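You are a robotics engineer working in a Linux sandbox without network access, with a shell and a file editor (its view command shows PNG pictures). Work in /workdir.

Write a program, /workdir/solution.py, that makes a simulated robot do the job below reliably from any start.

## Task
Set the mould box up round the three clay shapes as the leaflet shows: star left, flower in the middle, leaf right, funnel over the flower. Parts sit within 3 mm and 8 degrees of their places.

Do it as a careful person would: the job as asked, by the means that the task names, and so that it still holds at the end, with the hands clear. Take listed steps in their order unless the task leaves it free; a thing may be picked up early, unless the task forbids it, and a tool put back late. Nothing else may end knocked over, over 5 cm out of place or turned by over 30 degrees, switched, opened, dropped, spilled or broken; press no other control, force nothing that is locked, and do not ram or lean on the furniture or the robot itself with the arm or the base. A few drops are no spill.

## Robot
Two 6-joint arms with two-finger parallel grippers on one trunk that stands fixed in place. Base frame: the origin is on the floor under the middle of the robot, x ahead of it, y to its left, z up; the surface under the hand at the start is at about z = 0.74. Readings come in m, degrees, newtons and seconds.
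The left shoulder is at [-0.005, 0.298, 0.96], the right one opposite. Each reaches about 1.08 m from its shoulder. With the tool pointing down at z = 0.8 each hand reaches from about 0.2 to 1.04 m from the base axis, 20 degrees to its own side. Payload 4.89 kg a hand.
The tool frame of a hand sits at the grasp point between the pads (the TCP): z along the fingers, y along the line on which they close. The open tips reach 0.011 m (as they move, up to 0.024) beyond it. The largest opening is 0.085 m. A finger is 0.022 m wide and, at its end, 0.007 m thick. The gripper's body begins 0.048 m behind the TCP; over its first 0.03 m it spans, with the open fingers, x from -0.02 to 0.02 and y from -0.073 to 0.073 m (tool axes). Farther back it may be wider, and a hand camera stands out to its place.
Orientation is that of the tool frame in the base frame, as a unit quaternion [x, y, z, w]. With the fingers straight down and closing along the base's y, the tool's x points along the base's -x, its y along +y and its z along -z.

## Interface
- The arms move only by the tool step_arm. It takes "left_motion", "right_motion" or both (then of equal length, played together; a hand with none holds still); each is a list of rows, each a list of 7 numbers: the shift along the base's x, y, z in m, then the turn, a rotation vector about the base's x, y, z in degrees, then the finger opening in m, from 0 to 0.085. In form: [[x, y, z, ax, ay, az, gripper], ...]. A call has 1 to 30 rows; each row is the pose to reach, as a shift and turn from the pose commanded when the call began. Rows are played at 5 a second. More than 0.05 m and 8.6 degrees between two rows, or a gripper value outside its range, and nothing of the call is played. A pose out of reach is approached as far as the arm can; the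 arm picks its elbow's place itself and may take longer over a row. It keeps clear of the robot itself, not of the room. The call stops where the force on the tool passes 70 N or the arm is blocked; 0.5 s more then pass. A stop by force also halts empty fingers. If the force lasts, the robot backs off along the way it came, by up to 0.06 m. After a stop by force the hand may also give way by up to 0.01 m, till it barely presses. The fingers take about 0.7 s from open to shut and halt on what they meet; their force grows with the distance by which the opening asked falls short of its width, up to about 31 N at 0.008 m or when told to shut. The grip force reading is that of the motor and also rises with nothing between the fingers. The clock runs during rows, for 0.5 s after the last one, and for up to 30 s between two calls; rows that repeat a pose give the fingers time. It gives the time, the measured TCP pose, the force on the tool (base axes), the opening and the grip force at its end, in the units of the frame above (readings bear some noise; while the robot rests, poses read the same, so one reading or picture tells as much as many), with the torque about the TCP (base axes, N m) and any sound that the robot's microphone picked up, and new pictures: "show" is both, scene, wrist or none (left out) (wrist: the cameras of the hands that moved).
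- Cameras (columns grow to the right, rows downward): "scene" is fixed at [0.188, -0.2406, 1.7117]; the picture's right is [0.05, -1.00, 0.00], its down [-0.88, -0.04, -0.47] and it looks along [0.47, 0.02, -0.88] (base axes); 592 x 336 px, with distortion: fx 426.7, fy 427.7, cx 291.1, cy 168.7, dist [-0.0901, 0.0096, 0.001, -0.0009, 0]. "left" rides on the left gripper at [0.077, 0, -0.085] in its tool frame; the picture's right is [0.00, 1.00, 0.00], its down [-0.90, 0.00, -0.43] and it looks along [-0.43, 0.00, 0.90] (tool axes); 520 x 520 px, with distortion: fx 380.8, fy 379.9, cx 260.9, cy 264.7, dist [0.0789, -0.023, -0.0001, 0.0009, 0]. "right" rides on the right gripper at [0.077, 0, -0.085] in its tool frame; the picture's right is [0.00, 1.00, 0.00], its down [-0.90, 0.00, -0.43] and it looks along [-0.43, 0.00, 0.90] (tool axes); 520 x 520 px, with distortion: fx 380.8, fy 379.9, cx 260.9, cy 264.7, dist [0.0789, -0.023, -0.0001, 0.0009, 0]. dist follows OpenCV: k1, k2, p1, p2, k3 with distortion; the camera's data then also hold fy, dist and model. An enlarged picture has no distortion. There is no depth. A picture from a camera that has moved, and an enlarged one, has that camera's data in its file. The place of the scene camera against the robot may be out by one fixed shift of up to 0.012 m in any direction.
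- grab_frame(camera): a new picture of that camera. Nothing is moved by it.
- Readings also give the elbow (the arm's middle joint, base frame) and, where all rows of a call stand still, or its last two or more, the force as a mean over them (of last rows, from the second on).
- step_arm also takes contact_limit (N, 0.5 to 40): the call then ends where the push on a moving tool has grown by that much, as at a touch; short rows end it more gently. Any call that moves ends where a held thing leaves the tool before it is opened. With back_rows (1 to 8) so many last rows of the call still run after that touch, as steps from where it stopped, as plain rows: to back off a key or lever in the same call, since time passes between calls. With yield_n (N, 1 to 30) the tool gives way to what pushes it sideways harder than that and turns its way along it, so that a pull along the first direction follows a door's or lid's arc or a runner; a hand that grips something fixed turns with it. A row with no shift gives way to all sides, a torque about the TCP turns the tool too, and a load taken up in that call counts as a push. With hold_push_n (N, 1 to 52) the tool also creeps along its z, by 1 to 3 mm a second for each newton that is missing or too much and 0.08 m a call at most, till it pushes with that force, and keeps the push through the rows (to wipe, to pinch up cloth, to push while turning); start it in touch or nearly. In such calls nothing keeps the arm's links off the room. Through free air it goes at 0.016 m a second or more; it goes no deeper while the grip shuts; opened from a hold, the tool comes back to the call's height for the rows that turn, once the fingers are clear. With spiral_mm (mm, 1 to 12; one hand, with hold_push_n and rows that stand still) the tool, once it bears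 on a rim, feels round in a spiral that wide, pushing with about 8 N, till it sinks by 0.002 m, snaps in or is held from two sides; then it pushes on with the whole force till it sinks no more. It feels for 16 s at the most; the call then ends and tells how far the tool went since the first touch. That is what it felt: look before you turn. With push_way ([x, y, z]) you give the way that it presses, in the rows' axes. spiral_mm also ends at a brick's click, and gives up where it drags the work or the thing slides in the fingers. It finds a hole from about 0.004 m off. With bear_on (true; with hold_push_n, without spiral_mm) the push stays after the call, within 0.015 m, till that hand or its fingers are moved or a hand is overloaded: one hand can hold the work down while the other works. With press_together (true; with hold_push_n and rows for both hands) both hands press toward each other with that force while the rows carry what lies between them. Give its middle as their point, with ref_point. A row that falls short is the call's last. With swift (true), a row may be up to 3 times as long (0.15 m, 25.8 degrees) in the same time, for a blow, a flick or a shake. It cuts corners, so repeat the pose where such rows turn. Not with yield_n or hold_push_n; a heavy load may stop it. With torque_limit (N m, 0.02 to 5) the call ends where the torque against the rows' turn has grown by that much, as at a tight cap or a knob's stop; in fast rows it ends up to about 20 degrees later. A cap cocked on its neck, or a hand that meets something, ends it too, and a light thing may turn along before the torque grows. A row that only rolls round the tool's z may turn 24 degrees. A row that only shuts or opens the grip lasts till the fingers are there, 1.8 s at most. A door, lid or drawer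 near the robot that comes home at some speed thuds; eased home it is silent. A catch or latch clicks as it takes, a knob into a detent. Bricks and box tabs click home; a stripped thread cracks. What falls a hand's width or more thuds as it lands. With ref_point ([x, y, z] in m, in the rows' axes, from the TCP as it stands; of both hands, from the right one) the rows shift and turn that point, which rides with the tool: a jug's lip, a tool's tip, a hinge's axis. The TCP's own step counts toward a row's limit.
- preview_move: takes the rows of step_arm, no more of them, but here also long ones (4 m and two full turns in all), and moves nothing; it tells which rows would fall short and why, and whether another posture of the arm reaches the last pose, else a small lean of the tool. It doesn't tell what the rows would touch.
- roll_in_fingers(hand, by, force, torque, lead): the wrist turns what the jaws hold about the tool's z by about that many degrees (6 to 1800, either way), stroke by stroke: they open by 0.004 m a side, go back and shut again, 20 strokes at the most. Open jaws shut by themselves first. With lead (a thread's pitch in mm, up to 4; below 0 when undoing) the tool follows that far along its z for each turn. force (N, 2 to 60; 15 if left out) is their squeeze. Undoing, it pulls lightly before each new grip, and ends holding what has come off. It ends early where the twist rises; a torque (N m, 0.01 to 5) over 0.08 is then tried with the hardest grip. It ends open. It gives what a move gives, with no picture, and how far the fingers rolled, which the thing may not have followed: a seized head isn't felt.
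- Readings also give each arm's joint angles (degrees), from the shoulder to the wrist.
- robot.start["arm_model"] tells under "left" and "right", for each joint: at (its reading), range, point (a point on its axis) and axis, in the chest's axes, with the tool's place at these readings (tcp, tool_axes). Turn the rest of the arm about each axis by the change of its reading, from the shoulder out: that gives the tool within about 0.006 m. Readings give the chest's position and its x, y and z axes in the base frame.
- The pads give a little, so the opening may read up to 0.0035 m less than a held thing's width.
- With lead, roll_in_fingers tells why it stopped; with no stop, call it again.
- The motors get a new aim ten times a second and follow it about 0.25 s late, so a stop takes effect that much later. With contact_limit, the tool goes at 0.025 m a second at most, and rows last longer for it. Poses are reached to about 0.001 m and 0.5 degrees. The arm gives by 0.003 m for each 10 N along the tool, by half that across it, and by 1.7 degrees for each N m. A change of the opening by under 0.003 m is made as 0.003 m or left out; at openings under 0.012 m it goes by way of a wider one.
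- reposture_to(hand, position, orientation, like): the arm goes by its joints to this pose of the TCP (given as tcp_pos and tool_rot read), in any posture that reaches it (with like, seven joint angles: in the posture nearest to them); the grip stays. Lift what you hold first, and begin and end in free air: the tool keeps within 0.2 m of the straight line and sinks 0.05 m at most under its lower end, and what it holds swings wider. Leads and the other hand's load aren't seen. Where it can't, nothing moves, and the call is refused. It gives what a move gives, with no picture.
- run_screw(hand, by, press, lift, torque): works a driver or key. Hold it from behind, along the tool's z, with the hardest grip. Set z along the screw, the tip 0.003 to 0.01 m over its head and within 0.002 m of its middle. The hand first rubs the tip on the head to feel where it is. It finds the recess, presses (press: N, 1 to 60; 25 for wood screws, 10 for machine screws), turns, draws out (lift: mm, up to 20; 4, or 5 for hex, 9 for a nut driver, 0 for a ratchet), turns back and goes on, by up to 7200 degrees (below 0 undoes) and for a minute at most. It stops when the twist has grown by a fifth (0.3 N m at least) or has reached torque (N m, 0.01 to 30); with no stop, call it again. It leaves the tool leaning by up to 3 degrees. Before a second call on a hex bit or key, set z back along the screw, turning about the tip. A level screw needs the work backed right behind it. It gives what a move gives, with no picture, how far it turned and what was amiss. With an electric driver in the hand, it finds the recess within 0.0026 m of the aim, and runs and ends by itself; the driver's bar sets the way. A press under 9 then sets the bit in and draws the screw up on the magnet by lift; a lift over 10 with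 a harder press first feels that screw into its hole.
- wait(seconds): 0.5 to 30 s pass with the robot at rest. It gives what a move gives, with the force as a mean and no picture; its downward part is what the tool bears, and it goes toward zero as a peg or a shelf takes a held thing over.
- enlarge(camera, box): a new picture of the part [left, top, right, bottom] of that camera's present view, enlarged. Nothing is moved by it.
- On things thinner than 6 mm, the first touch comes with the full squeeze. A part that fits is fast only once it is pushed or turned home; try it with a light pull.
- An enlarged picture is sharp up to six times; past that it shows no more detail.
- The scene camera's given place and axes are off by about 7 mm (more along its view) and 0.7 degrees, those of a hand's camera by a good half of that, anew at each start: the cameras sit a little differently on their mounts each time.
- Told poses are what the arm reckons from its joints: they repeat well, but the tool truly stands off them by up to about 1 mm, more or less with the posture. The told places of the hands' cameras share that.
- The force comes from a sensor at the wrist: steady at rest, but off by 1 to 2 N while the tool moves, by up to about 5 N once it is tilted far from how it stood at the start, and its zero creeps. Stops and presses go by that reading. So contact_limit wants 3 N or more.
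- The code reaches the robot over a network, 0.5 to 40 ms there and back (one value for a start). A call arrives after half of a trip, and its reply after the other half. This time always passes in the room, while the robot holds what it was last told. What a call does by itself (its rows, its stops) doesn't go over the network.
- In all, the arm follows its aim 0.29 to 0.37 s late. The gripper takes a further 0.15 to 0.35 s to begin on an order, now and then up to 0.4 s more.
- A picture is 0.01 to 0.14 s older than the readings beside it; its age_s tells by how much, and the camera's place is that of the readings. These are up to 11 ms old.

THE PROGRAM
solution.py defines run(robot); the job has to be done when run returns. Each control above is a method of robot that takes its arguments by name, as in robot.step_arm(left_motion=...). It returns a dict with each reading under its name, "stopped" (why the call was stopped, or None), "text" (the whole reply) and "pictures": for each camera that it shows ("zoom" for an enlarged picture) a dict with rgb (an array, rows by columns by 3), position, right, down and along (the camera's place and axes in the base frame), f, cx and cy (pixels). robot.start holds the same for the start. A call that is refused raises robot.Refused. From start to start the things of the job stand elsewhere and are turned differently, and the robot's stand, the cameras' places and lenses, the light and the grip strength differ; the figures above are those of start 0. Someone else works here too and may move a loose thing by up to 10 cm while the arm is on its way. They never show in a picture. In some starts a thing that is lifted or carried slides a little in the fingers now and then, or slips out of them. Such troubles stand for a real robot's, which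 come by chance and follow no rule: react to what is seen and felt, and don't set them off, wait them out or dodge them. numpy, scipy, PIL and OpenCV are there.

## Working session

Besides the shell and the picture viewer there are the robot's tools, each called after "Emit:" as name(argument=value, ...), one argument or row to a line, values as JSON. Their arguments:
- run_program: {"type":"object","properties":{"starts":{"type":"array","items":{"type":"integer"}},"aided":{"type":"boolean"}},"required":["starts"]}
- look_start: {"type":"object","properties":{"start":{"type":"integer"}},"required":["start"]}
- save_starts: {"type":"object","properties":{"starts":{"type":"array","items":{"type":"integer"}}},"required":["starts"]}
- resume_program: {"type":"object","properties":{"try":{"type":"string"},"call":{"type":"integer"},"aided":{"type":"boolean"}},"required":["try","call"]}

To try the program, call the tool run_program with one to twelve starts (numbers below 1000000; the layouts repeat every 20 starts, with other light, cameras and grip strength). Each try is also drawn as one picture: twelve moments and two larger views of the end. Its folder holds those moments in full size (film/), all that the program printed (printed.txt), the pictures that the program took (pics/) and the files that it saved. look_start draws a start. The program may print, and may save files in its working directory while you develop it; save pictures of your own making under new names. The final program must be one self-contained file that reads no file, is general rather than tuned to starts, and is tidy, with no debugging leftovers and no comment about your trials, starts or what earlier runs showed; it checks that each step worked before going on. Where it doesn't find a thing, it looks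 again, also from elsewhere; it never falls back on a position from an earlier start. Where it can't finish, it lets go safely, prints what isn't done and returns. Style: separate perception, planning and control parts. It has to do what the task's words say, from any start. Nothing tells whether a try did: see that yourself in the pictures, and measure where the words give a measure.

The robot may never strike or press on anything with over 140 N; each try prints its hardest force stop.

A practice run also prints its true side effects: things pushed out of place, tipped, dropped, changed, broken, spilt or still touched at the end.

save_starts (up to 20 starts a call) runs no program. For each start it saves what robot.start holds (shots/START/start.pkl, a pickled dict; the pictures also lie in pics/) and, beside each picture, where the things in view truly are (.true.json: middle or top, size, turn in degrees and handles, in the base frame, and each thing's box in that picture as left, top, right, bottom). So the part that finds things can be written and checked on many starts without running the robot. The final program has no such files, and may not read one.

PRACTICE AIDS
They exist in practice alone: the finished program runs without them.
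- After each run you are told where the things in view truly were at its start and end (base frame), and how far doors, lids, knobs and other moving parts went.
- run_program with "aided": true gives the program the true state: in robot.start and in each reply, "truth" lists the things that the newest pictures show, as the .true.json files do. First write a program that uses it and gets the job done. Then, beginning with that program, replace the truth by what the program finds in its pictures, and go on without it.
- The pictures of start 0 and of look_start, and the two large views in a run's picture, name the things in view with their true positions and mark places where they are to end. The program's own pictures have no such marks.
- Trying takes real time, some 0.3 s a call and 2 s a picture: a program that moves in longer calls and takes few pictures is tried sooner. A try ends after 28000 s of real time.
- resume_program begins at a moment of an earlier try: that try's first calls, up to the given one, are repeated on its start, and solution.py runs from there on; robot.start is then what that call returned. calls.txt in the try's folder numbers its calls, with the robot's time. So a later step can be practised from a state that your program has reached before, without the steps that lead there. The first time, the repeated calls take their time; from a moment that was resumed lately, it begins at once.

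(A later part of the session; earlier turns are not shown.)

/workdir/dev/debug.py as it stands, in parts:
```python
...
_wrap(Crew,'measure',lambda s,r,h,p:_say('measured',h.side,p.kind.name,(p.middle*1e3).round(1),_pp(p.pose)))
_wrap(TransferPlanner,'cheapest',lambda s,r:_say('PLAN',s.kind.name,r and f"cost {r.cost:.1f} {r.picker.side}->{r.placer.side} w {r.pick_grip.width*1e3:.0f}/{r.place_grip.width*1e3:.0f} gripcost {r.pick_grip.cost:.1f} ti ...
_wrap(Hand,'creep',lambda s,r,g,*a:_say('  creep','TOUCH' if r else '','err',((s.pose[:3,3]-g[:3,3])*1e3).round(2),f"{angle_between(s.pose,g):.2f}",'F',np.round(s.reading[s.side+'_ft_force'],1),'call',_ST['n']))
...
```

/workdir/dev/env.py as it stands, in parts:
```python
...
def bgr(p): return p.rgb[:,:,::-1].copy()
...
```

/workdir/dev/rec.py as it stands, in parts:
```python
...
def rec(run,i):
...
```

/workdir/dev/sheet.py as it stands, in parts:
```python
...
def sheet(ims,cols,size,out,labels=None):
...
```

Emit:
run_program(
  starts=[22,21,23,25,27,29,34,35],
  aided=true,
)

```text
start 22: the program ran to its end; ended at 1813 s after 789 calls; force stops 0; side effects: none; picture: runs/015_start22/film.png
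truly, at the start (base frame, m): cream clay star middle [0.606, -0.206, 0.762], turned 31.0 degrees; brown clay flower middle [0.482, -0.36, 0.751], turned 178.0 degrees; grey clay leaf middle [0.465, -0.13, 0.751], turned -2.0 degrees; pink key stud middle [0.503, -0.257, 0.752], turned 54.0 degrees; pink key stud middle [0.551, 0.001, 0.764], turned -38.0 degrees; long blue wall middle [0.583, 0.14, 0.781], turned -90.0 degrees; long blue wall middle [0.693, 0.14, 0.781], turned -90.0 degrees; short blue wall middle [0.748, 0.14, 0.781], turned -90.0 degrees; short blue wall middle [0.638, 0.14, 0.781], turned -90.0 degrees; orange corner clip middle [0.801, -0.079, 0.761], turned -18.0 degrees; orange corner clip middle [0.718, -0.21, 0.761], turned -80.0 degrees; orange corner clip middle [0.792, -0.22, 0.761], turned -101.0 degrees; orange corner clip middle [0.706, -0.292, 0.761], turned -90.0 degrees; white funnel bridge middle [0.782, -0.351, 0.773], turned -171.0 degrees; yellow t-shirt middle [0.667, -0.575, 0.775], its own corners (two of the hem, then the upper outer ends) [[0.587, -0.57, 0.742], [0.662, -0.552, 0.741], [0.684, -0.673, 0.741], [0.607, -0.502, 0.743]], the middle of its top edge [0.759, -0.627, 0.742], 17% lying open; black mould base middle [0.678, -0.08, 0.763], turned -90.0 degrees
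truly, at the end (base frame, m): cream clay star middle [0.678, -0.038, 0.775], turned -90.0 degrees; brown clay flower middle [0.678, -0.08, 0.775], turned 90.0 degrees; grey clay leaf middle [0.678, -0.122, 0.775], turned -90.0 degrees; pink key stud middle [0.653, -0.101, 0.776], turned 147.0 degrees; pink key stud middle [0.705, -0.059, 0.776], turned 103.0 degrees; long blue wall middle [0.719, -0.08, 0.788], turned -90.0 degrees; long blue wall middle [0.637, -0.079, 0.788], turned -90.0 degrees; short blue wall middle [0.678, -0.148, 0.788], turned 0.0 degrees; short blue wall middle [0.678, -0.012, 0.788], turned 180.0 degrees; orange corner clip middle [0.645, -0.019, 0.811], turned -90.0 degrees; orange corner clip middle [0.711, -0.019, 0.811], turned -180.0 degrees; orange corner clip middle [0.711, -0.14, 0.811], turned 90.0 degrees; orange corner clip middle [0.645, -0.14, 0.811], turned 0.0 degrees; white funnel bridge middle [0.678, -0.078, 0.827], turned -90.0 degrees; black mould base middle [0.678, -0.08, 0.763], turned -90.0 degrees; mould parts board middle [0.668, -0.08, 0.753], turned -90.0 degrees
Trouble: the stud has left the left hand
Trouble: the stud has left the right hand
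Trouble: the stud has left the left hand
Trouble: the stud has left the right hand
Trouble: no grip brings the stud from there into its place
Trouble: no grip brings the stud from there into its place
The stud is in place.
The stud is in place.
The leaf is in place.
The flower is in place.
The star is in place.
The long wall is in place.
Trouble: the long wall has left the right hand
The long wall is in place.
The short wall is in place.
The short wall is in place.
The clip is in place.
The clip is in place.
The clip is in place.
The clip is in place.
Trouble: the bridge has left the right hand
The bridge is in place.
The mould box is set up.

start 21: the program ran to its end; ended at 1300 s after 604 calls; force stops 0; side effects: none; picture: runs/015_start21/film.png
truly, at the start (base frame, m): cream clay star middle [0.492, -0.156, 0.75], turned -11.0 degrees; brown clay flower middle [0.613, -0.24, 0.765], turned -90.0 degrees; grey clay leaf middle [0.541, -0.148, 0.752], turned 8.0 degrees; pink key stud middle [0.586, 0.134, 0.764], turned -21.0 degrees; pink key stud middle [0.585, 0.104, 0.764], turned 68.0 degrees; long blue wall middle [0.633, 0.24, 0.781], turned -90.0 degrees; long blue wall middle [0.743, 0.24, 0.781], turned -90.0 degrees; short blue wall middle [0.798, 0.24, 0.781], turned -90.0 degrees; short blue wall middle [0.688, 0.24, 0.781], turned -90.0 degrees; orange corner clip middle [0.746, -0.161, 0.761], turned 18.0 degrees; orange corner clip middle [0.83, -0.152, 0.761], turned 27.0 degrees; orange corner clip middle [0.685, -0.183, 0.761], turned -169.0 degrees; orange corner clip middle [0.854, -0.019, 0.761], turned -166.0 degrees; white funnel bridge middle [0.795, -0.285, 0.773], turned -75.0 degrees; black mould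 base middle [0.728, 0.02, 0.763], turned -90.0 degrees; mould parts board middle [0.718, 0.02, 0.753], turned -90.0 degrees
truly, at the end (base frame, m): cream clay star middle [0.728, 0.061, 0.775], turned -90.0 degrees; brown clay flower middle [0.728, 0.019, 0.775], turned -89.0 degrees; grey clay leaf middle [0.728, -0.023, 0.775], turned -90.0 degrees; pink key stud middle [0.754, 0.04, 0.776], turned -44.0 degrees; pink key stud middle [0.702, -0.002, 0.776], turned -31.0 degrees; long blue wall middle [0.769, 0.019, 0.788], turned -90.0 degrees; long blue wall middle [0.687, 0.018, 0.788], turned -90.0 degrees; short blue wall middle [0.728, -0.049, 0.788], turned -180.0 degrees; short blue wall middle [0.728, 0.087, 0.788], turned -180.0 degrees; orange corner clip middle [0.761, -0.042, 0.811], turned 90.0 degrees; orange corner clip middle [0.762, 0.079, 0.811], turned 179.0 degrees; orange corner clip middle [0.695, -0.042, 0.811], turned 0.0 degrees; orange corner clip middle [0.695, 0.08, 0.811], turned -90.0 degrees; white funnel bridge middle [0.728, 0.018, 0.827], turned 90.0 degrees; black mould base middle [0.728, 0.019, 0.763], turned -90.0 degrees; mould parts board middle [0.718, 0.02, 0.753], turned -90.0 degrees
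The stud is in place.
Trouble: the stud has left the left hand
The stud is in place.
The leaf is in place.
The star is in place.
The flower is in place.
The long wall is in place.
The long wall is in place.
The short wall is in place.
The short wall is in place.
The clip is in place.
The clip is in place.
The clip is in place.
Trouble: the clip has left the left hand
Trouble: no grip brings the clip from there into its place
The clip is in place.
Trouble: the bridge has left the right hand
The bridge is in place.
The mould box is set up.

start 23: the program ran to its end; ended at 1838 s after 734 calls; force stops 0; side effects: none; picture: runs/015_start23/film.png
truly, at the start (base frame, m): cream clay star middle [0.452, -0.177, 0.752], turned -151.0 degrees; brown clay flower middle [0.422, -0.243, 0.751], turned -131.0 degrees; grey clay leaf middle [0.477, -0.01, 0.764], turned -93.0 degrees; pink key stud middle [0.458, 0.073, 0.752], turned 16.0 degrees; pink key stud middle [0.51, 0.133, 0.764], turned 75.0 degrees; long blue wall middle [0.533, 0.24, 0.781], turned -90.0 degrees; long blue wall middle [0.643, 0.24, 0.781], turned -90.0 degrees; short blue wall middle [0.698, 0.24, 0.781], turned -90.0 degrees; short blue wall middle [0.588, 0.24, 0.781], turned -90.0 degrees; orange corner clip middle [0.586, -0.122, 0.761], turned -90.0 degrees; orange corner clip middle [0.617, -0.181, 0.761], turned -121.0 degrees; orange corner clip middle [0.656, -0.122, 0.761], turned -90.0 degrees; orange corner clip middle [0.712, -0.191, 0.761], turned -56.0 degrees; white funnel bridge middle [0.599, -0.28, 0.773], turned 132.0 degrees; yellow t-shirt middle [0.617, -0.475, 0.775], its own corners (two of the hem, then the upper outer ends) [[0.537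, -0.47, 0.742], [0.612, -0.452, 0.741], [0.634, -0.573, 0.741], [0.556, -0.402, 0.743]], the middle of its top edge [0.709, -0.527, 0.742], 17% lying open; black mould base middle [0.628, 0.02, 0.763], turned -90.0 degrees
truly, at the end (base frame, m): cream clay star middle [0.452, -0.177, 0.752], turned -151.0 degrees; grey clay leaf middle [0.474, -0.028, 0.764], turned -18.0 degrees; pink key stud middle [0.54, 0.165, 0.758], turned 5.0 degrees; pink key stud middle [0.654, 0.042, 0.776], turned 81.0 degrees; long blue wall middle [0.533, 0.24, 0.781], turned -90.0 degrees; long blue wall middle [0.643, 0.24, 0.781], turned -90.0 degrees; short blue wall middle [0.698, 0.24, 0.781], turned -90.0 degrees; short blue wall middle [0.588, 0.24, 0.781], turned -90.0 degrees; orange corner clip middle [0.586, -0.122, 0.761], turned -90.0 degrees; orange corner clip middle [0.617, -0.181, 0.761], turned -121.0 degrees; orange corner clip middle [0.656, -0.122, 0.761], turned -90.0 degrees; orange corner clip middle [0.712, -0.191, 0.761], turned -56.0 degrees; white funnel bridge middle [0.599, -0.28, 0.773], turned 132.0 degrees; yellow t-shirt middle [0.617, -0.475, 0.775], its own corners (two of the hem, then the upper outer ends) [[0.537, -0.47, 0.742], [0.612, -0.452, 0.741], [0.634, -0.573, 0.741], [0.556, -0.402, 0.743]], the middle of its top edge [0.709, -0.527, 0.742], 17% lying open
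Trouble: the stud has left the right hand
The stud is in place.
Trouble: no grip brings the stud from there into its place
Trouble: the stud has left the right hand
Trouble: the stud is no longer where it was
Trouble: not found: stud
Trouble: not found: stud
Trouble: not found: stud
Trouble: not found: stud
Trouble: not found: stud
Trouble: not found: stud
Trouble: not found: stud
Trouble: not found: stud
Trouble: not found: stud
Trouble: not found: stud
Trouble: not found: stud
Trouble: not found: stud
Trouble: not found: stud
Trouble: not found: stud
Trouble: not found: stud
Trouble: not found: stud
Trouble: not found: stud
Trouble: not found: stud
Trouble: not found: stud
Trouble: not found: stud
Trouble: not found: stud
Giving up: not found: stud
Not in place: 1 x stud, 1 x star, 1 x flower, 1 x leaf, 2 x long wall, 2 x short wall, 4 x clip, 1 x bridge

start 25: the program ran to its end; ended at 2230 s after 957 calls; force stops 0; side effects: none; picture: runs/015_start25/film.png
truly, at the start (base frame, m): cream clay star middle [0.513, -0.23, 0.765], turned -90.0 degrees; brown clay flower middle [0.565, -0.38, 0.763], turned -151.0 degrees; grey clay leaf middle [0.513, -0.17, 0.765], turned -90.0 degrees; pink key stud middle [0.487, -0.136, 0.764], turned 102.0 degrees; pink key stud middle [0.461, -0.075, 0.752], turned 25.0 degrees; long blue wall middle [0.533, 0.19, 0.781], turned -90.0 degrees; long blue wall middle [0.643, 0.19, 0.781], turned -90.0 degrees; short blue wall middle [0.698, 0.19, 0.781], turned -90.0 degrees; short blue wall middle [0.588, 0.19, 0.781], turned -90.0 degrees; orange corner clip middle [0.734, -0.229, 0.761], turned 86.0 degrees; orange corner clip middle [0.59, -0.223, 0.761], turned -169.0 degrees; orange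 corner clip middle [0.749, 0.079, 0.761], turned -114.0 degrees; orange corner clip middle [0.665, -0.204, 0.761], turned -153.0 degrees; white funnel bridge middle [0.653, -0.332, 0.773], turned 149.0 degrees; black mould base middle [0.628, -0.03, 0.763], turned -90.0 degrees; yellow t-shirt middle [0.617, -0.525, 0.775], its own corners (two of the hem, then the upper outer ends) [[0.536, -0.52, 0.742], [0.612, -0.502, 0.741], [0.633, -0.623, 0.741], [0.556, -0.452, 0.743]], the middle of its top edge [0.709, -0.578, 0.742], 17% lying open
truly, at the end (base frame, m): cream clay star middle [0.628, 0.012, 0.775], turned -90.0 degrees; brown clay flower middle [0.627, -0.03, 0.775], turned -90.0 degrees; grey clay leaf middle [0.628, -0.073, 0.775], turned -90.0 degrees; pink key stud middle [0.654, -0.01, 0.776], turned 99.0 degrees; pink key stud middle [0.602, -0.051, 0.776], turned -103.0 degrees; long blue wall middle [0.669, -0.03, 0.788], turned -90.0 degrees; long blue wall middle [0.618, 0.167, 0.769], turned -89.0 degrees; short blue wall middle [0.698, 0.19, 0.781], turned -90.0 degrees; short blue wall middle [0.588, 0.19, 0.781], turned -90.0 degrees; orange corner clip middle [0.734, -0.229, 0.761], turned 86.0 degrees; orange corner clip middle [0.59, -0.223, 0.761], turned -169.0 degrees; orange corner clip middle [0.749, 0.079, 0.761], turned -114.0 degrees; orange corner clip middle [0.665, -0.204, 0.761], turned -153.0 degrees; white funnel bridge middle [0.653, -0.332, 0.773], turned 149.0 degrees; yellow t-shirt middle [0.617, -0.525, 0.775], its own corners (two of the hem, then the upper outer ends) [[0.536, -0.52, 0.742], [0.612, -0.502, 0.741], [0.633, -0.623, 0.741], [0.556, -0.452, 0.743]], the middle of its top edge [0.709, -0.578, 0.742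], 17% lying open
Trouble: the stud has left the right hand
The stud is in place.
The stud is in place.
Trouble: the leaf has left the left hand
The leaf is in place.
The star is in place.
The flower is in place.
Trouble: the long wall has left the right hand
Trouble: the long wall has left the right hand
Trouble: the long wall has left the right hand
The long wall is in place.
Trouble: the fingers find no room round the long wall
Trouble: the fingers find no room round the long wall
Trouble: the fingers find no room round the long wall
Trouble: the fingers find no room round the long wall
Trouble: the fingers find no room round the long wall
Trouble: the fingers find no room round the long wall
Trouble: the fingers find no room round the long wall
Trouble: the fingers find no room round the long wall
Trouble: the fingers find no room round the long wall
Trouble: the fingers find no room round the long wall
Trouble: the fingers find no room round the long wall
Trouble: the fingers find no room round the long wall
Trouble: the fingers find no room round the long wall
Trouble: the fingers find no room round the long wall
Trouble: the fingers find no room round the long wall
Trouble: the fingers find no room round the long wall
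Trouble: the fingers find no room round the long wall
Trouble: the fingers find no room round the long wall
Trouble: the fingers find no room round the long wall
Trouble: the fingers find no room round the long wall
Giving up: the fingers find no room round the long wall
Not in place: 1 x long wall, 2 x short wall, 4 x clip, 1 x bridge

start 27: the program ran to its end; ended at 2529 s after 989 calls; force stops 0; side effects: none; picture: runs/015_start27/film.png
truly, at the start (base frame, m): cream clay star middle [0.513, -0.18, 0.765], turned -90.0 degrees; brown clay flower middle [0.535, -0.346, 0.763], turned 85.0 degrees; grey clay leaf middle [0.513, -0.12, 0.765], turned -90.0 degrees; pink key stud middle [0.458, -0.093, 0.752], turned -73.0 degrees; pink key stud middle [0.471, -0.009, 0.764], turned 116.0 degrees; long blue wall middle [0.533, 0.24, 0.781], turned -90.0 degrees; long blue wall middle [0.643, 0.24, 0.781], turned -90.0 degrees; short blue wall middle [0.698, 0.24, 0.781], turned -90.0 degrees; short blue wall middle [0.588, 0.24, 0.781], turned -90.0 degrees; orange corner clip middle [0.582, -0.126, 0.761], turned 178.0 degrees; orange corner clip middle [0.586, -0.192, 0.761], turned -90.0 degrees; orange corner clip middle [0.752, -0.095, 0.761], turned -104.0 degrees; orange corner clip middle [0.723, -0.15, 0.761], turned -93.0 degrees; white funnel bridge middle [0.671, -0.261, 0.773], turned -136.0 degrees; yellow t-shirt middle [0.617, -0.475, 0.775], its own corners (two of the hem, then the upper outer ends) [[0.537, -0.47, 0.742], [0.612, -0.452, 0.741], [0.634, -0.573, 0.741], [0.556, -0.402, 0.743]], the middle of its top edge [0.709, -0.527, 0.742], 17% lying open; black mould base middle [0.628, 0.02, 0.763], turned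 -90.0 degrees
truly, at the end (base frame, m): cream clay star middle [0.513, -0.18, 0.765], turned -90.0 degrees; brown clay flower middle [0.535, -0.346, 0.763], turned 85.0 degrees; grey clay leaf middle [0.513, -0.12, 0.765], turned -90.0 degrees; pink key stud middle [0.398, 0.02, 0.752], turned -5.0 degrees; pink key stud middle [0.602, 0.0, 0.776], turned 136.0 degrees; long blue wall middle [0.533, 0.24, 0.781], turned -90.0 degrees; long blue wall middle [0.643, 0.24, 0.781], turned -90.0 degrees; short blue wall middle [0.698, 0.24, 0.781], turned -90.0 degrees; short blue wall middle [0.588, 0.24, 0.781], turned -90.0 degrees; orange corner clip middle [0.582, -0.126, 0.761], turned 178.0 degrees; orange corner clip middle [0.586, -0.192, 0.761], turned -90.0 degrees; orange corner clip middle [0.752, -0.095, 0.761], turned -104.0 degrees; orange corner clip middle [0.723, -0.15, 0.761], turned -93.0 degrees; white funnel bridge middle [0.671, -0.261, 0.773], turned -136.0 degrees; yellow t-shirt middle [0.617, -0.475, 0.775], its own corners (two of the hem, then the upper outer ends) [[0.537, -0.47, 0.742], [0.612, -0.452, 0.741], [0.634, -0.573, 0.741], [0.556, -0.402, 0.743]], the middle of its top edge [0.709, -0.527, 0.742], 17% lying open
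Trouble: the stud has left the right hand
The stud is in place.
Trouble: the stud sits 10.9 mm and 180 degrees off its place
Trouble: no grip brings the stud from there into its place
Trouble: no grip brings the stud from there into its place
Trouble: no grip brings the stud from there into its place
Trouble: no grip brings the stud from there into its place
Trouble: no grip brings the stud from there into its place
Trouble: no grip brings the stud from there into its place
Trouble: no grip brings the stud from there into its place
Trouble: no grip brings the stud from there into its place
Trouble: no grip brings the stud from there into its place
Trouble: no grip brings the stud from there into its place
Trouble: no grip brings the stud from there into its place
Trouble: no grip brings the stud from there into its place
Trouble: no grip brings the stud from there into its place
Trouble: no grip brings the stud from there into its place
Trouble: no grip brings the stud from there into its place
Trouble: no grip brings the stud from there into its place
Trouble: no grip brings the stud from there into its place
Trouble: no grip brings the stud from there into its place
Trouble: no grip brings the stud from there into its place
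Trouble: no grip brings the stud from there into its place
Trouble: no grip brings the stud from there into its place
Trouble: no grip brings the stud from there into its place
Trouble: no grip brings the stud from there into its place
Giving up: no grip brings the stud from there into its place
Not in place: 1 x stud, 1 x star, 1 x flower, 1 x leaf, 2 x long wall, 2 x short wall, 4 x clip, 1 x bridge

start 29: the program ran to its end; ended at 1340 s after 636 calls; force stops 0; side effects: none; picture: runs/015_start29/film.png
truly, at the start (base frame, m): cream clay star middle [0.613, -0.23, 0.765], turned -90.0 degrees; brown clay flower middle [0.648, -0.388, 0.763], turned 115.0 degrees; grey clay leaf middle [0.553, -0.201, 0.752], turned 95.0 degrees; pink key stud middle [0.582, 0.076, 0.764], turned 77.0 degrees; pink key stud middle [0.578, -0.022, 0.764], turned -141.0 degrees; long blue wall middle [0.633, 0.19, 0.781], turned -90.0 degrees; long blue wall middle [0.743, 0.19, 0.781], turned -90.0 degrees; short blue wall middle [0.798, 0.19, 0.781], turned -90.0 degrees; short blue wall middle [0.688, 0.19, 0.781], turned -90.0 degrees; orange corner clip middle [0.702, -0.173, 0.761], turned -78.0 degrees; orange corner clip middle [0.685, -0.242, 0.761], turned -90.0 degrees; orange corner clip middle [0.812, -0.165, 0.761], turned -11.0 degrees; orange corner clip middle [0.844, -0.252, 0.761], turned -167.0 degrees; white funnel bridge middle [0.75, -0.361, 0.773], turned -124.0 degrees; black mould base middle [0.728, -0.03, 0.763], turned -90.0 degrees; mould parts board middle [0.718, -0.03, 0.753], turned -90.0 degrees
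truly, at the end (base frame, m): cream clay star middle [0.729, 0.012, 0.775], turned -92.0 degrees; brown clay flower middle [0.729, -0.03, 0.775], turned 90.0 degrees; grey clay leaf middle [0.728, -0.072, 0.775], turned 90.0 degrees; pink key stud middle [0.755, -0.009, 0.776], turned 56.0 degrees; pink key stud middle [0.703, -0.051, 0.776], turned -118.0 degrees; long blue wall middle [0.769, -0.03, 0.788], turned -90.0 degrees; long blue wall middle [0.688, -0.03, 0.788], turned -90.0 degrees; short blue wall middle [0.729, -0.098, 0.788], turned -180.0 degrees; short blue wall middle [0.729, 0.038, 0.788], turned 180.0 degrees; orange corner clip middle [0.762, 0.031, 0.811], turned -180.0 degrees; orange corner clip middle [0.695, -0.091, 0.811], turned 1.0 degrees; orange corner clip middle [0.762, -0.09, 0.811], turned 90.0 degrees; orange corner clip middle [0.695, 0.03, 0.811], turned -89.0 degrees; white funnel bridge middle [0.728, -0.031, 0.827], turned -90.0 degrees; black mould base middle [0.728, -0.03, 0.763], turned -90.0 degrees; mould parts board middle [0.718, -0.03, 0.753], turned -90.0 degrees
The stud is in place.
The stud is in place.
The leaf is in place.
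Trouble: the star has left the left hand
The star is in place.
Trouble: the flower has left the right hand
Trouble: the flower has left the right hand
Trouble: the flower has left the right hand
Trouble: the flower has left the right hand
The flower is in place.
The long wall is in place.
The long wall is in place.
The short wall is in place.
The short wall is in place.
The clip is in place.
The clip is in place.
The clip is in place.
The clip is in place.
The bridge is in place.
The mould box is set up.

start 34: the program ran to its end; ended at 2003 s after 870 calls; force stops 0; side effects: none; picture: runs/015_start34/film.png
truly, at the start (base frame, m): cream clay star middle [0.563, -0.18, 0.765], turned -90.0 degrees; brown clay flower middle [0.543, -0.326, 0.763], turned -167.0 degrees; grey clay leaf middle [0.491, -0.15, 0.751], turned 23.0 degrees; pink key stud middle [0.537, -0.039, 0.764], turned -120.0 degrees; pink key stud middle [0.594, 0.14, 0.764], turned -87.0 degrees; long blue wall middle [0.583, 0.24, 0.781], turned -90.0 degrees; long blue wall middle [0.693, 0.24, 0.781], turned -90.0 degrees; short blue wall middle [0.748, 0.24, 0.781], turned -90.0 degrees; short blue wall middle [0.638, 0.24, 0.781], turned -90.0 degrees; orange corner clip middle [0.763, -0.202, 0.761], turned -104.0 degrees; orange corner clip middle [0.621, -0.164, 0.761], turned -100.0 degrees; orange corner clip middle [0.793, -0.029, 0.761], turned -91.0 degrees; orange corner clip middle [0.691, -0.109, 0.761], turned -97.0 degrees; white funnel bridge middle [0.75, -0.317, 0.773], turned 66.0 degrees; black mould base middle [0.678, 0.02, 0.763], turned -90.0 degrees; yellow t-shirt middle [0.667, -0.475, 0.775], its own corners (two of the hem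, then the upper outer ends) [[0.586, -0.47, 0.742], [0.662, -0.452, 0.741], [0.683, -0.573, 0.741], [0.606, -0.402, 0.743]], the middle of its top edge [0.759, -0.528, 0.742], 17% lying open
truly, at the end (base frame, m): cream clay star middle [0.678, 0.062, 0.775], turned -90.0 degrees; brown clay flower middle [0.678, 0.02, 0.775], turned -90.0 degrees; grey clay leaf middle [0.678, -0.022, 0.775], turned 90.0 degrees; pink key stud middle [0.704, 0.041, 0.776], turned 176.0 degrees; pink key stud middle [0.652, 0.0, 0.776], turned -121.0 degrees; long blue wall middle [0.719, 0.02, 0.788], turned -90.0 degrees; long blue wall middle [0.637, 0.021, 0.788], turned -90.0 degrees; short blue wall middle [0.678, -0.048, 0.788], turned 180.0 degrees; short blue wall middle [0.678, 0.088, 0.788], turned 180.0 degrees; orange corner clip middle [0.711, -0.041, 0.811], turned 90.0 degrees; orange corner clip middle [0.645, -0.04, 0.811], turned 0.0 degrees; orange corner clip middle [0.645, 0.08, 0.811], turned -90.0 degrees; orange corner clip middle [0.711, 0.081, 0.811], turned 180.0 degrees; white funnel bridge middle [0.678, 0.02, 0.827], turned -90.0 degrees; black mould base middle [0.678, 0.02, 0.763], turned -90.0 degrees; mould parts board middle [0.668, 0.02, 0.753], turned -90.0 degrees
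Trouble: the stud has left the left hand
Trouble: the stud has left the right hand
Trouble: no grip brings the stud from there into its place
Trouble: the stud has left the left hand
The stud is in place.
Trouble: no grip brings the stud from there into its place
Trouble: no grip brings the stud from there into its place
Trouble: the stud is no longer where it was
Trouble: the stud has left the left hand
Trouble: the stud has left the left hand
Trouble: the stud has left the left hand
The stud is in place.
The leaf is in place.
The star is in place.
The flower is in place.
The long wall is in place.
The long wall is in place.
The short wall is in place.
The short wall is in place.
The clip is in place.
The clip is in place.
The clip is in place.
The clip is in place.
Trouble: the bridge sits 2.9 mm and 0 degrees off its place
The bridge is in place.
The mould box is set up.

start 35: the program ran to its end; ended at 1631 s after 743 calls; force stops 0; side effects: none; picture: runs/015_start35/film.png
truly, at the start (base frame, m): cream clay star middle [0.663, -0.18, 0.765], turned -90.0 degrees; brown clay flower middle [0.686, -0.293, 0.763], turned 141.0 degrees; grey clay leaf middle [0.595, -0.141, 0.752], turned 83.0 degrees; pink key stud middle [0.686, 0.053, 0.764], turned -176.0 degrees; pink key stud middle [0.589, -0.095, 0.752], turned -71.0 degrees; long blue wall middle [0.683, 0.24, 0.781], turned -90.0 degrees; long blue wall middle [0.793, 0.24, 0.781], turned -90.0 degrees; short blue wall middle [0.848, 0.24, 0.781], turned -90.0 degrees; short blue wall middle [0.738, 0.24, 0.781], turned -90.0 degrees; orange corner clip middle [0.757, -0.123, 0.761], turned -94.0 degrees; orange corner clip middle [0.735, -0.192, 0.761], turned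 -90.0 degrees; orange corner clip middle [0.889, 0.135, 0.761], turned -142.0 degrees; orange corner clip middle [0.885, -0.164, 0.761], turned -10.0 degrees; white funnel bridge middle [0.856, -0.248, 0.773], turned 93.0 degrees; black mould base middle [0.778, 0.02, 0.763], turned -90.0 degrees
truly, at the end (base frame, m): cream clay star middle [0.778, 0.061, 0.775], turned -90.0 degrees; brown clay flower middle [0.778, 0.019, 0.775], turned -90.0 degrees; grey clay leaf middle [0.778, -0.023, 0.775], turned 90.0 degrees; pink key stud middle [0.752, -0.002, 0.776], turned 130.0 degrees; pink key stud middle [0.804, 0.04, 0.776], turned -115.0 degrees; long blue wall middle [0.818, 0.019, 0.788], turned 90.0 degrees; long blue wall middle [0.737, 0.02, 0.788], turned -90.0 degrees; short blue wall middle [0.778, -0.049, 0.788], turned -180.0 degrees; short blue wall middle [0.778, 0.087, 0.788], turned 180.0 degrees; orange corner clip middle [0.744, 0.08, 0.811], turned -90.0 degrees; orange corner clip middle [0.745, -0.041, 0.811], turned 0.0 degrees; orange corner clip middle [0.81, 0.08, 0.811], turned 180.0 degrees; orange corner clip middle [0.811, -0.041, 0.811], turned 90.0 degrees; white funnel bridge middle [0.778, 0.019, 0.827], turned -90.0 degrees; black mould base middle [0.778, 0.019, 0.763], turned -90.0 degrees; mould parts board middle [0.768, 0.02, 0.753], turned -90.0 degrees
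Trouble: the stud has left the right hand
The stud is in place.
Trouble: no grip brings the stud from there into its place
Trouble: the stud has left the right hand
The stud is in place.
Trouble: the leaf has left the right hand
Trouble: the leaf has left the left hand
Trouble: the leaf has left the right hand
The leaf is in place.
The star is in place.
The flower is in place.
The long wall is in place.
The long wall is in place.
The short wall is in place.
The short wall is in place.
The clip is in place.
The clip is in place.
The clip is in place.
The clip is in place.
The bridge is in place.
The mould box is set up.
```

```bash
cd /workdir; for i in 22 23 27 34 35; do echo == $i; grep -E "INJECT|ANYPICK|PLAN stud|measured .* stud|TROUBLE|done put|shut|search.*stud" runs/015_start$i/log.txt | sed 's/ cpu[0-9]*//; s/ gripcost//; s/ tcp.*//; s/in advance.mount//' | cut -c1-120 | awk -v n=$([ $i = 27 ] && echo 36 || ([ $i = 23 ] && echo 30 || echo 0)) 'NR<=n'; done; grep -h -B2 "PLAN stud None" runs/015_start{22,34,35}/log.txt | grep measured
```

```text
== 22
== 23
[100s]    search 13 stud [458.  74. 756.] pics [13, 20, 15] sup 0.63/1.00 [458.1  72.5 748.9] t0.7 y-140.4
[100s]    search 14 stud [510. 133. 764.] pics [20, 13, 14] sup 0.65/1.00 [509.9 132.2 760.7] t3.1 y72.0
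[139s] measured left stud [457.6  73.4 752.5] [457.6  73.4 750.4] t0.3 y46.8
[139s] PLAN stud cost 1.4 right->right w 13/13 1.1 tilt 0/0 seat 0
[165s]  shut 12.4 vs 12.8
[167s] INJECT drop stud row 17 of 28 at [-49.  -4.  71.]
[174s] TROUBLE /insert/travel the stud has left the right hand
[224s]    search 50 stud [543.   2. 758.] pics [25, 27, 32] sup 0.65/1.00 [540.2   5.4 757.8] t97.9 y27.5
[241s] measured left stud [509.9 133.2 764. ] [509.9 133.2 761.9] t0.5 y53.8
[241s] PLAN stud cost 4.2 right->right w 13/13 1.1 tilt 30/30 seat 1
[269s]  shut 12.4 vs 12.8
[309s] measured left stud [541.2   4.  758.6] [540.2   5.8 758.7] t92.9 y28.4
[309s] PLAN stud None
[309s] ANYPICK right w 24.7 room 9 cost 3.4 tilt 0
[339s]  shut 24.5 vs 24.7
[341s] TROUBLE  no grip brings the stud from there into its place
[352s] done put_down call 134
[415s] measured left stud [396.3  15.9 746.5] [395.3  17.7 746.6] t92.6 y29.7
[415s] PLAN stud cost 7.8 left->right w 5/13 1.1 tilt 3/0 seat 0
[433s]  shut 4.9 vs 5.2
[455s]  shut 12.4 vs 12.8
[465s] INJECT drop stud row 2 of 11 at [-62. -25. 107.]
[469s] TROUBLE /insert/travel the stud has left the right hand
[533s]    search 116 stud [448.  -1. 975.] pics [70, 71] sup 0.33/1.00 [446.4   5.1 969. ] t85.4 y-176.4
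[533s] TROUBLE in advance/measure the stud is no longer where it was
[578s]    search 133 stud [540. 160. 758.] pics [80, 72, 73] sup 0.72/1.00 [538.6 168.  760.4] t97.5 y179.9
[596s]    search 134 stud [540. 160. 758.] pics [81, 82] sup 0.97/1.00 [539.6 166.7 758.7] t92.5 y-162.8
[596s] TROUBLE in advance not found: stud
[640s]    search 151 stud [541. 160. 760.] pics [91, 85, 86] sup 0.63/1.00 [539.2 166.1 756.9] t58.2 y86.6
[657s]    search 152 stud [541. 160. 760.] pics [92, 93] sup 0.97/1.00 [539.6 166.5 758.5] t92.4 y-166.8
== 27
[98s]    search 13 stud [472.  -8. 763.] pics [18, 20, 15] sup 0.83/1.00 [471.3  -8.6 761.3] t1.1 y-95.8
[98s]    search 14 stud [459. -92. 755.] pics [15, 18, 20] sup 0.86/1.00 [458.5 -92.8 749.3] t1.0 y-140.1
[128s] measured right stud [458.  -92.8 752.1] [457.9 -92.8 750.1] t0.6 y139.6
[128s] PLAN stud cost 1.5 right->right w 13/13 1.1 tilt 1/0 seat 0
[146s]  shut 12.4 vs 12.8
[148s] INJECT drop stud row 4 of 22 at [-116.  -75.   54.]
[153s] TROUBLE /insert/travel the stud has left the right hand
[201s]    search 50 stud [500. -62. 763.] pics [27, 30, 32] sup 0.70/1.00 [499.8 -62.9 756.1] t6.4 y98.6
[210s] measured right stud [471.1  -8.8 763.8] [471.1  -8.8 761.8] t0.3 y160.8
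[210s] PLAN stud cost 1.1 right->right w 13/13 0.8 tilt 0/0 seat 0
[228s]  shut 12.4 vs 12.8
[253s] measured right stud [499.6 -62.1 758. ] [499.5 -62.2 755.9] t0.6 y105.7
[253s] PLAN stud cost 1.1 right->right w 13/13 0.8 tilt 1/0 seat 1
[269s]  shut 12.8 vs 12.8
[294s]    search 94 stud [654.  41. 775.] pics [51, 52] sup 0.94/1.00 [654.1  41.4 788.5] t179.7 y-156.8
[294s] measured right stud [654.1  41.4 786.4] [654.1  41.4 788.5] t179.7 y38.3
[294s] TROUBLE /confirm the stud sits 10.9 mm and 180 degrees off its place
[353s] measured left stud [654.5  41.8 786. ] [654.6  41.8 788. ] t179.3 y-114.1
[353s] PLAN stud None
[353s] ANYPICK left w 12.8 room 9 cost 0.0 tilt 1
[377s]  shut 12.8 vs 12.8
[379s] TROUBLE  no grip brings the stud from there into its place
[391s] done put_down call 171
[453s] measured left stud [398.3  20.1 752. ] [398.3  20.1 754. ] t179.4 y-155.4
[453s] PLAN stud None
[453s] ANYPICK left w 12.8 room 9 cost 0.0 tilt 1
[477s]  shut 12.8 vs 12.8
[479s] TROUBLE  no grip brings the stud from there into its place
[487s] done put_down call 208
[550s] measured left stud [398.5  19.9 752.4] [398.5  19.9 754.5] t179.7 y-78.4
[550s] PLAN stud None
[550s] ANYPICK right w 12.8 room 9 cost 0.0 tilt 0
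[583s]  shut 12.8 vs 12.8
[585s] TROUBLE  no grip brings the stud from there into its place
[594s] done put_down call 246
[654s] measured left stud [398.8  20.6 752.2] [398.8  20.6 754.2] t179.5 y-124.2
== 34
== 35
[565s cpu72] measured left stud [499.6   7.6 746.2] [499.8   5.6 746.3] t92.9 y-176.3
[659s cpu86] measured right stud [594.6 -40.8 758.8] [592.6 -40.6 758.9] t92.7 y86.4
[336s cpu50] measured left stud [572.  159.5 763.4] [572.  159.5 765.5] t179.2 y-91.5
[676s cpu94] measured left stud [447.6 170.5 752.3] [447.6 170.5 754.3] t179.5 y-126.1
[772s cpu108] measured left stud [447.8 170.7 752.2] [447.9 170.7 754.3] t179.6 y-115.8
[279s cpu56] measured right stud [691.9 -49.3 759.6] [689.9 -49.  759.7] t92.7 y81.9
```

```bash
cd /workdir; grep -E "INJECT|ANYPICK|PLAN long|measured .* wall|TROUBLE|done put|shut|search.*wall" runs/015_start25/log.txt | sed 's/ cpu[0-9]*//; s/ gripcost//; s/ tcp.*//; s/in advance.mount//' | cut -c1-120 | sed -n '12,42p'; grep -B14 -A3 "TROUBLE.*bridge sits" runs/015_start34/log.txt | cut -c1-150; cd dev; python3 - <<'P'
from rec import *
R=rec('015',25); P=[p for p in R['P'] if p.o['where'].startswith('advance/measure')][-2:]
R2=rec('015',23); P+=[R2['P'][81],R2['P'][82]]
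sheet([bgr(p) for p in P],4,330,'a.png',['']*4)
P
```

```text
[617s]  shut 30.0 vs 30.2
[650s] measured left long wall [533.6 190.2 779. ] [533.3 190.3 753. ] t0.6 y90.2
[650s] PLAN long wall cost 0.2 right->right w 6/6 0.1 tilt 1/0 seat 0
[671s]  shut 6.0 vs 6.0
[673s] INJECT drop long wall row 1 of 18 at [-58. 160. 120.]
[677s] TROUBLE /insert/travel the long wall has left the right hand
[742s] measured left long wall [643.  190.4 779.4] [642.7 190.5 753.4] t0.7 y90.2
[742s] PLAN long wall cost 0.2 right->right w 6/6 0.1 tilt 1/0 seat 0
[764s]  shut 6.0 vs 6.0
[766s] INJECT drop long wall row 2 of 13 at [29. 98. 88.]
[770s] TROUBLE /insert/travel the long wall has left the right hand
[836s] measured left long wall [533.3 193.7 778.4] [533.  193.7 752.4] t0.7 y89.9
[836s] PLAN long wall cost 0.2 right->right w 6/6 0.1 tilt 1/0 seat 0
[857s]  shut 6.0 vs 6.0
[859s] INJECT drop long wall row 3 of 18 at [-34. 124. 119.]
[863s] TROUBLE /insert/travel the long wall has left the right hand
[912s]    search 308 long wall [548. 234. 770.] pics [136, 138, 137] sup 0.91/1.00 [644.1 166.8 768. ] t90.9 y-89.3
[930s]    search 309 long wall [566. 159. 754.] pics [145, 146] sup 0.80/1.00 [591.5 166.6 768. ] t90.2 y90.4
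[939s]    search 310 long wall [548. 234. 770.] pics [147, 148] sup 0.96/1.00 [546.5 176.3 763.8] t0.7 y89.9
[947s] measured left long wall [546.8 176.4 789.6] [546.6 176.4 763.6] t0.6 y89.7
[947s] PLAN long wall cost 0.2 left->left w 6/6 0.1 tilt 1/0 seat 0
[960s]  shut 6.0 vs 6.0
[991s] measured left long wall [617.8 167.1 767.2] [591.8 166.8 767.1] t89.8 y90.5
[991s] PLAN long wall None
[991s] ANYPICK None
[991s] TROUBLE  the fingers find no room round the long wall
[1056s] measured left long wall [618.  167.1 767.4] [592.  166.8 767.4] t90.1 y90.6
[1056s] PLAN long wall None
[1056s] ANYPICK None
[1056s] TROUBLE  the fingers find no room round the long wall
[1121s] measured left long wall [617.9 166.3 768.4] [591.9 166.1 768.3] t89.7 y90.5
[1866s cpu190]    fit 557 long wall pics [271] sup 0.22/0.23 n33 d [-0.1  0.  -0. ] [-0.   0.6  0. ]
[1866s cpu190]    fit 558 long wall pics [271] sup 0.84/0.86 n90 d [-0.  0.  0.] [-0.   0.2 -0.1]
[1868s cpu190]   creep  err [ 0.26 -1.05 -0.17] 0.54 F [ 0.8  0.1 -0.5] call 803
[1871s cpu190]   creep  err [0.16 0.15 0.43] 0.14 F [ 0.6  0.4 -0.4] call 804
[1875s cpu190] done insert call 806
[1875s cpu190]    fit 559 base pics [272] sup 0.73/1.00 n1193 d [-0.1  0.2  0.2] [ 0.  -0.  -0.1]
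[1875s cpu190]    fit 560 base pics [272] sup 0.73/1.00 n1193 d [-0.1  0.2  0.2] [ 0.  -0.  -0.1]
[1875s cpu190]    fit 561 bridge pics [273] sup 0.84/1.00 n390 d [ 0.8 -1.6 -1.4] [-0. -0. -0.]
[1875s cpu190]    fit 562 bridge pics [273] sup 0.84/1.00 n393 d [-0.2  2.3 -0.4] [ 0.2 -0.1 -0. ]
[1875s cpu190]    fit 563 bridge pics [273] sup 0.84/1.00 n393 d [-0.  -0.1 -0. ] [ 0.2 -0.1 -0. ]
[1884s cpu191]    fit 564 bridge pics [274, 275] sup 0.83/1.00 n822 d [-0.3  2.6 -0.1] [ 0.1  0.1 -0.1]
[1884s cpu191]    fit 565 base pics [276] sup 0.71/1.00 n1367 d [-0.  -0.4  0. ] [ 0. -0.  0.]
[1884s cpu191]    fit 566 base pics [276] sup 0.71/1.00 n1367 d [-0.  -0.4  0. ] [ 0. -0.  0.]
[1884s cpu191] measured right bridge [677.2  22.5 827. ] [677.2  22.5 806. ] t0.2 y0.0
[1884s cpu191] TROUBLE in advance/mount/confirm the bridge sits 2.9 mm and 0 degrees off its place
[1929s cpu193]    fit 567 base pics [277, 278, 279, 280, 281, 282, 283, 284, 285] sup 0.76/1.00 n8794 d [ 0.4  0.9 -0.7] [-0.  -0.  -0.2]
[1929s cpu195]    fit 568 base pics [277, 278, 279, 280, 281, 282, 283, 284, 285] sup 0.76/1.00 n8794 d [ 0.4  0.9 -0.7] [-0.  -0.  -0.2]
[1929s cpu195]    fit 569 long wall pics [285, 281] sup 0.57/0.62 n176 d [ 1.   1.9 -1.3] [ 0.  -1.1  0. ]
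```

View /workdir/dev/a.png

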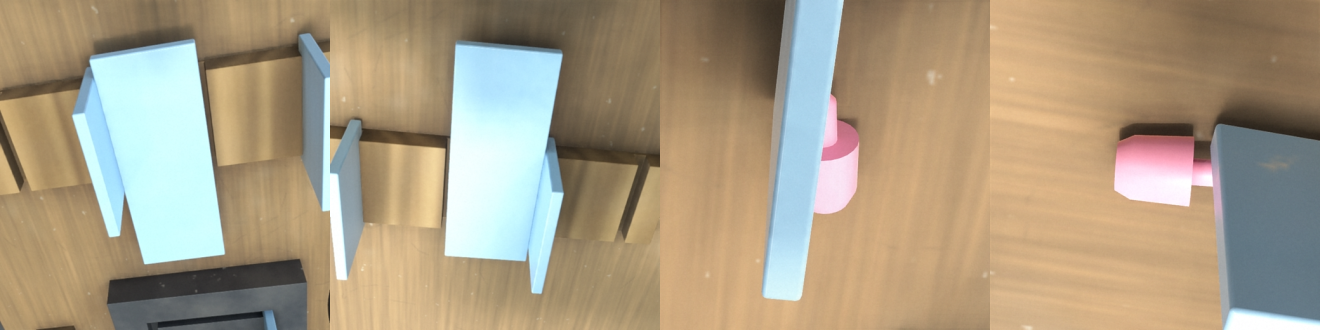

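```bash
cd /workdir; for f in 015_start34 014_start30 015_start22; do echo == $f; L=runs/$f/log.txt; n=$(grep -n "PLAN bridge" $L | $([ $f = 015_start34 ] && echo head -1 || echo tail -1) | cut -d: -f1); sed -n "$((n-1)),$((n+30))p" $L | grep -v "base pics\|wall pics" | sed 's/ cpu[0-9]*//' | cut -c1-130 | head -19; done
```

```text
== 015_start34
[1842s] measured right bridge [ 749.7 -317.2  772.8] [ 749.7 -317.1  751.8] t0.2 y155.8
[1842s] PLAN bridge cost 0.3 right->right w 46/46 gripcost 0.0 tilt 0/0 seat 0 tcp [ 0.   0.  51.8]
[1847s]    fit 534 bridge pics [267] sup 0.84/1.00 n410 d [-1.  -2.1  1.1] [-0. -0.  0.]
[1847s]    fit 535 bridge pics [267] sup 0.84/1.00 n410 d [ 0.  -0.1  0.1] [-0.1 -0.1  0. ]
[1847s]    fit 536 bridge pics [267] sup 0.84/1.00 n410 d [-0. -0.  0.] [-0.1 -0.1  0. ]
[1849s]   creep  err [0.19 0.18 0.59] 0.24 F [0.9 0.4 0.7] call 792
[1851s]   creep  err [ 0.07 -0.04 -0.11] 0.32 F [1.3 0.5 0.5] call 793
[1854s]  shut 44.9 vs 46.0
[1862s]    fit 537 bridge pics [268] sup 0.80/1.00 n307 d [ 0.1 -0.3 -0.1] [0.6 0.  0.1]
[1862s]    fit 538 bridge pics [268] sup 0.80/1.00 n307 d [ 0.1 -0.3 -0.1] [ 0.6 -0.   0.2]
[1862s]    fit 539 bridge pics [268] sup 0.80/1.00 n307 d [ 0.6 -1.2 -0.1] [ 0.6 -0.   0.2]
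[1862s]    fit 540 bridge pics [268] sup 0.65/1.00 n306 d [-0.   0.7  0.7] [4.9 3.1 0.5]
[1862s]    fit 541 bridge pics [268] sup 0.54/1.00 n311 d [-0.2  1.5  1.6] [6.6 2.5 2.3]
[1862s]    fit 542 bridge pics [268] sup 0.59/1.00 n313 d [-0.2 -1.1  0.7] [-6.1 -2.5 -0.9]
[1862s]    fit 543 bridge pics [268] sup 0.44/1.00 n294 d [-0.1  1.2  1.7] [9.8 4.4 1.1]
[1866s]   creep  err [-0.76  0.55 -0.08] 0.41 F [ 0.9  0.4 -0.4] call 800
[1866s]    fit 548 bridge pics [270] sup 0.82/1.00 n308 d [0. 0. 0.] [-0.  -0.1  0.1]
[1866s]    fit 549 bridge pics [270] sup 0.82/1.00 n308 d [0. 0. 0.] [-0.  -0.2  0.1]
[1866s]    fit 550 bridge pics [270] sup 0.82/1.00 n308 d [ 0.5 -0.8  0. ] [-0.  -0.2  0.1]
== 014_start30
[821s] measured right bridge [ 781.1 -332.8  772.9] [ 781.1 -332.8  751.9] t0.0 y-142.2
[821s] PLAN bridge cost 0.2 right->right w 46/46 gripcost 0.0 tilt 0/0 seat 0 tcp [ 0.   0.  51.8]
[828s]    fit 323 bridge pics [148] sup 0.82/1.00 n420 d [-0.8 -0.1  1.1] [ 0. -0. -0.]
[828s]    fit 324 bridge pics [148] sup 0.84/1.00 n421 d [ 0.1 -0.1  0.2] [ 0.1 -0.3  0.1]
[828s]    fit 325 bridge pics [148] sup 0.84/1.00 n421 d [-0.1  0.   0.1] [ 0.1 -0.3  0.1]
[830s]   creep  err [-0.13  0.22  0.19] 0.18 F [ 0.2 -0.7  0.6] call 422
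[832s]   creep  err [ 0.12 -0.29 -0.41] 0.18 F [-0.4 -0.4  0.2] call 423
[834s]  shut 44.9 vs 46.0
[845s]    fit 326 bridge pics [149] sup 0.84/1.00 n336 d [-0.1 -0.1 -0. ] [-0.3 -0.3 -0. ]
[845s]    fit 327 bridge pics [149] sup 0.84/1.00 n334 d [-0.1 -0.1  0. ] [-0.4 -0.4 -0. ]
[845s]    fit 328 bridge pics [149] sup 0.73/1.00 n332 d [ 0.3 -0.  -0.4] [-4.9  3.1 -0.1]
[845s]    fit 329 bridge pics [149] sup 0.84/1.00 n334 d [ 0.4  0.8 -1. ] [-0.4 -0.4 -0. ]
[845s]    fit 330 bridge pics [149] sup 0.84/1.00 n334 d [-0.1 -0.1  1. ] [ 6.5 -4.4  0. ]
[845s]    fit 331 bridge pics [149] sup 0.50/1.00 n309 d [-1.3 -2.3 -2.2] [-3.3  2.  -1.6]
[845s]    fit 332 bridge pics [149] sup 0.46/1.00 n388 d [ 1.1  2.5 -1.7] [ 6.  -2.7  2.7]
[848s]   creep  err [-0.52 -0.32 -0.16] 0.15 F [-0.1 -1.  -0.1] call 431
[848s]    fit 337 bridge pics [151] sup 0.82/1.00 n334 d [ 0.  0. -0.] [-0.1  0.   0.1]
[848s]    fit 338 bridge pics [151] sup 0.83/1.00 n334 d [ 0.  0. -0.] [-0.1  0.   0.1]
[848s]    fit 339 bridge pics [151] sup 0.83/1.00 n334 d [ 0.5  0.9 -0. ] [-0.  -0.   0.1]
== 015_start22
[1761s] measured right bridge [ 795.2 -340.2  773.2] [ 795.2 -340.1  752.2] t0.1 y-44.9
[1761s] PLAN bridge cost 0.3 right->right w 46/46 gripcost 0.0 tilt 0/0 seat 0 tcp [ 0.   0.  51.8]
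[1769s]    fit 523 bridge pics [249] sup 0.79/1.00 n413 d [-0.2 -0.1  0.7] [-0. -0. -0.]
[1769s]    fit 524 bridge pics [249] sup 0.79/1.00 n413 d [-0.2 -0.1 -0.3] [-0.1 -0.  -0.1]
[1769s]    fit 525 bridge pics [249] sup 0.79/1.00 n413 d [-0.  0.  0.] [-0.1 -0.  -0.1]
[1771s]   creep  err [0.63 0.02 0.38] 0.41 F [-0.3 -0.5  0.9] call 763
[1774s]   creep  err [ 0.13  0.12 -0.22] 0.23 F [-0.1 -0.4  0.5] call 764
[1776s]  shut 44.8 vs 46.0
[1782s]    fit 526 bridge pics [250] sup 0.86/1.00 n309 d [ 0.1 -0.5  0.2] [ 0.3  0.3 -0.1]
[1782s]    fit 527 bridge pics [250] sup 0.86/1.00 n309 d [ 0.1 -0.5  0.2] [ 0.3  0.3 -0.1]
[1782s]    fit 528 bridge pics [250] sup 0.71/1.00 n301 d [ 0.5 -0.4  0.9] [-2.  -0.6  0.4]
[1782s]    fit 529 bridge pics [250] sup 0.74/1.00 n304 d [ 0.2 -0.6 -1. ] [5.6 2.3 0.9]
[1782s]    fit 530 bridge pics [250] sup 0.54/1.00 n305 d [-0.9  2.3  2. ] [6.3 2.2 2.5]
[1782s]    fit 531 bridge pics [250] sup 0.86/1.00 n309 d [ 0.6 -1.4  1.2] [-6.6 -3.7 -0.1]
[1782s]    fit 532 bridge pics [250] sup 0.43/1.00 n271 d [-0.7  0.9 -1.2] [6.4 4.3 2.5]
[1786s]   creep  err [-0.33  0.14 -0.68] 0.26 F [-0.3 -0.3  0.4] call 771
[1786s]    fit 537 bridge pics [252] sup 0.86/1.00 n309 d [ 0.  0. -0.] [ 0. -0.  0.]
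[1786s]    fit 538 bridge pics [252] sup 0.86/1.00 n309 d [0. 0. 0.] [ 0. -0.  0.]
[1786s]    fit 539 bridge pics [252] sup 0.86/1.00 n309 d [ 0.5 -0.8  1. ] [ 0. -0.  0.]
```

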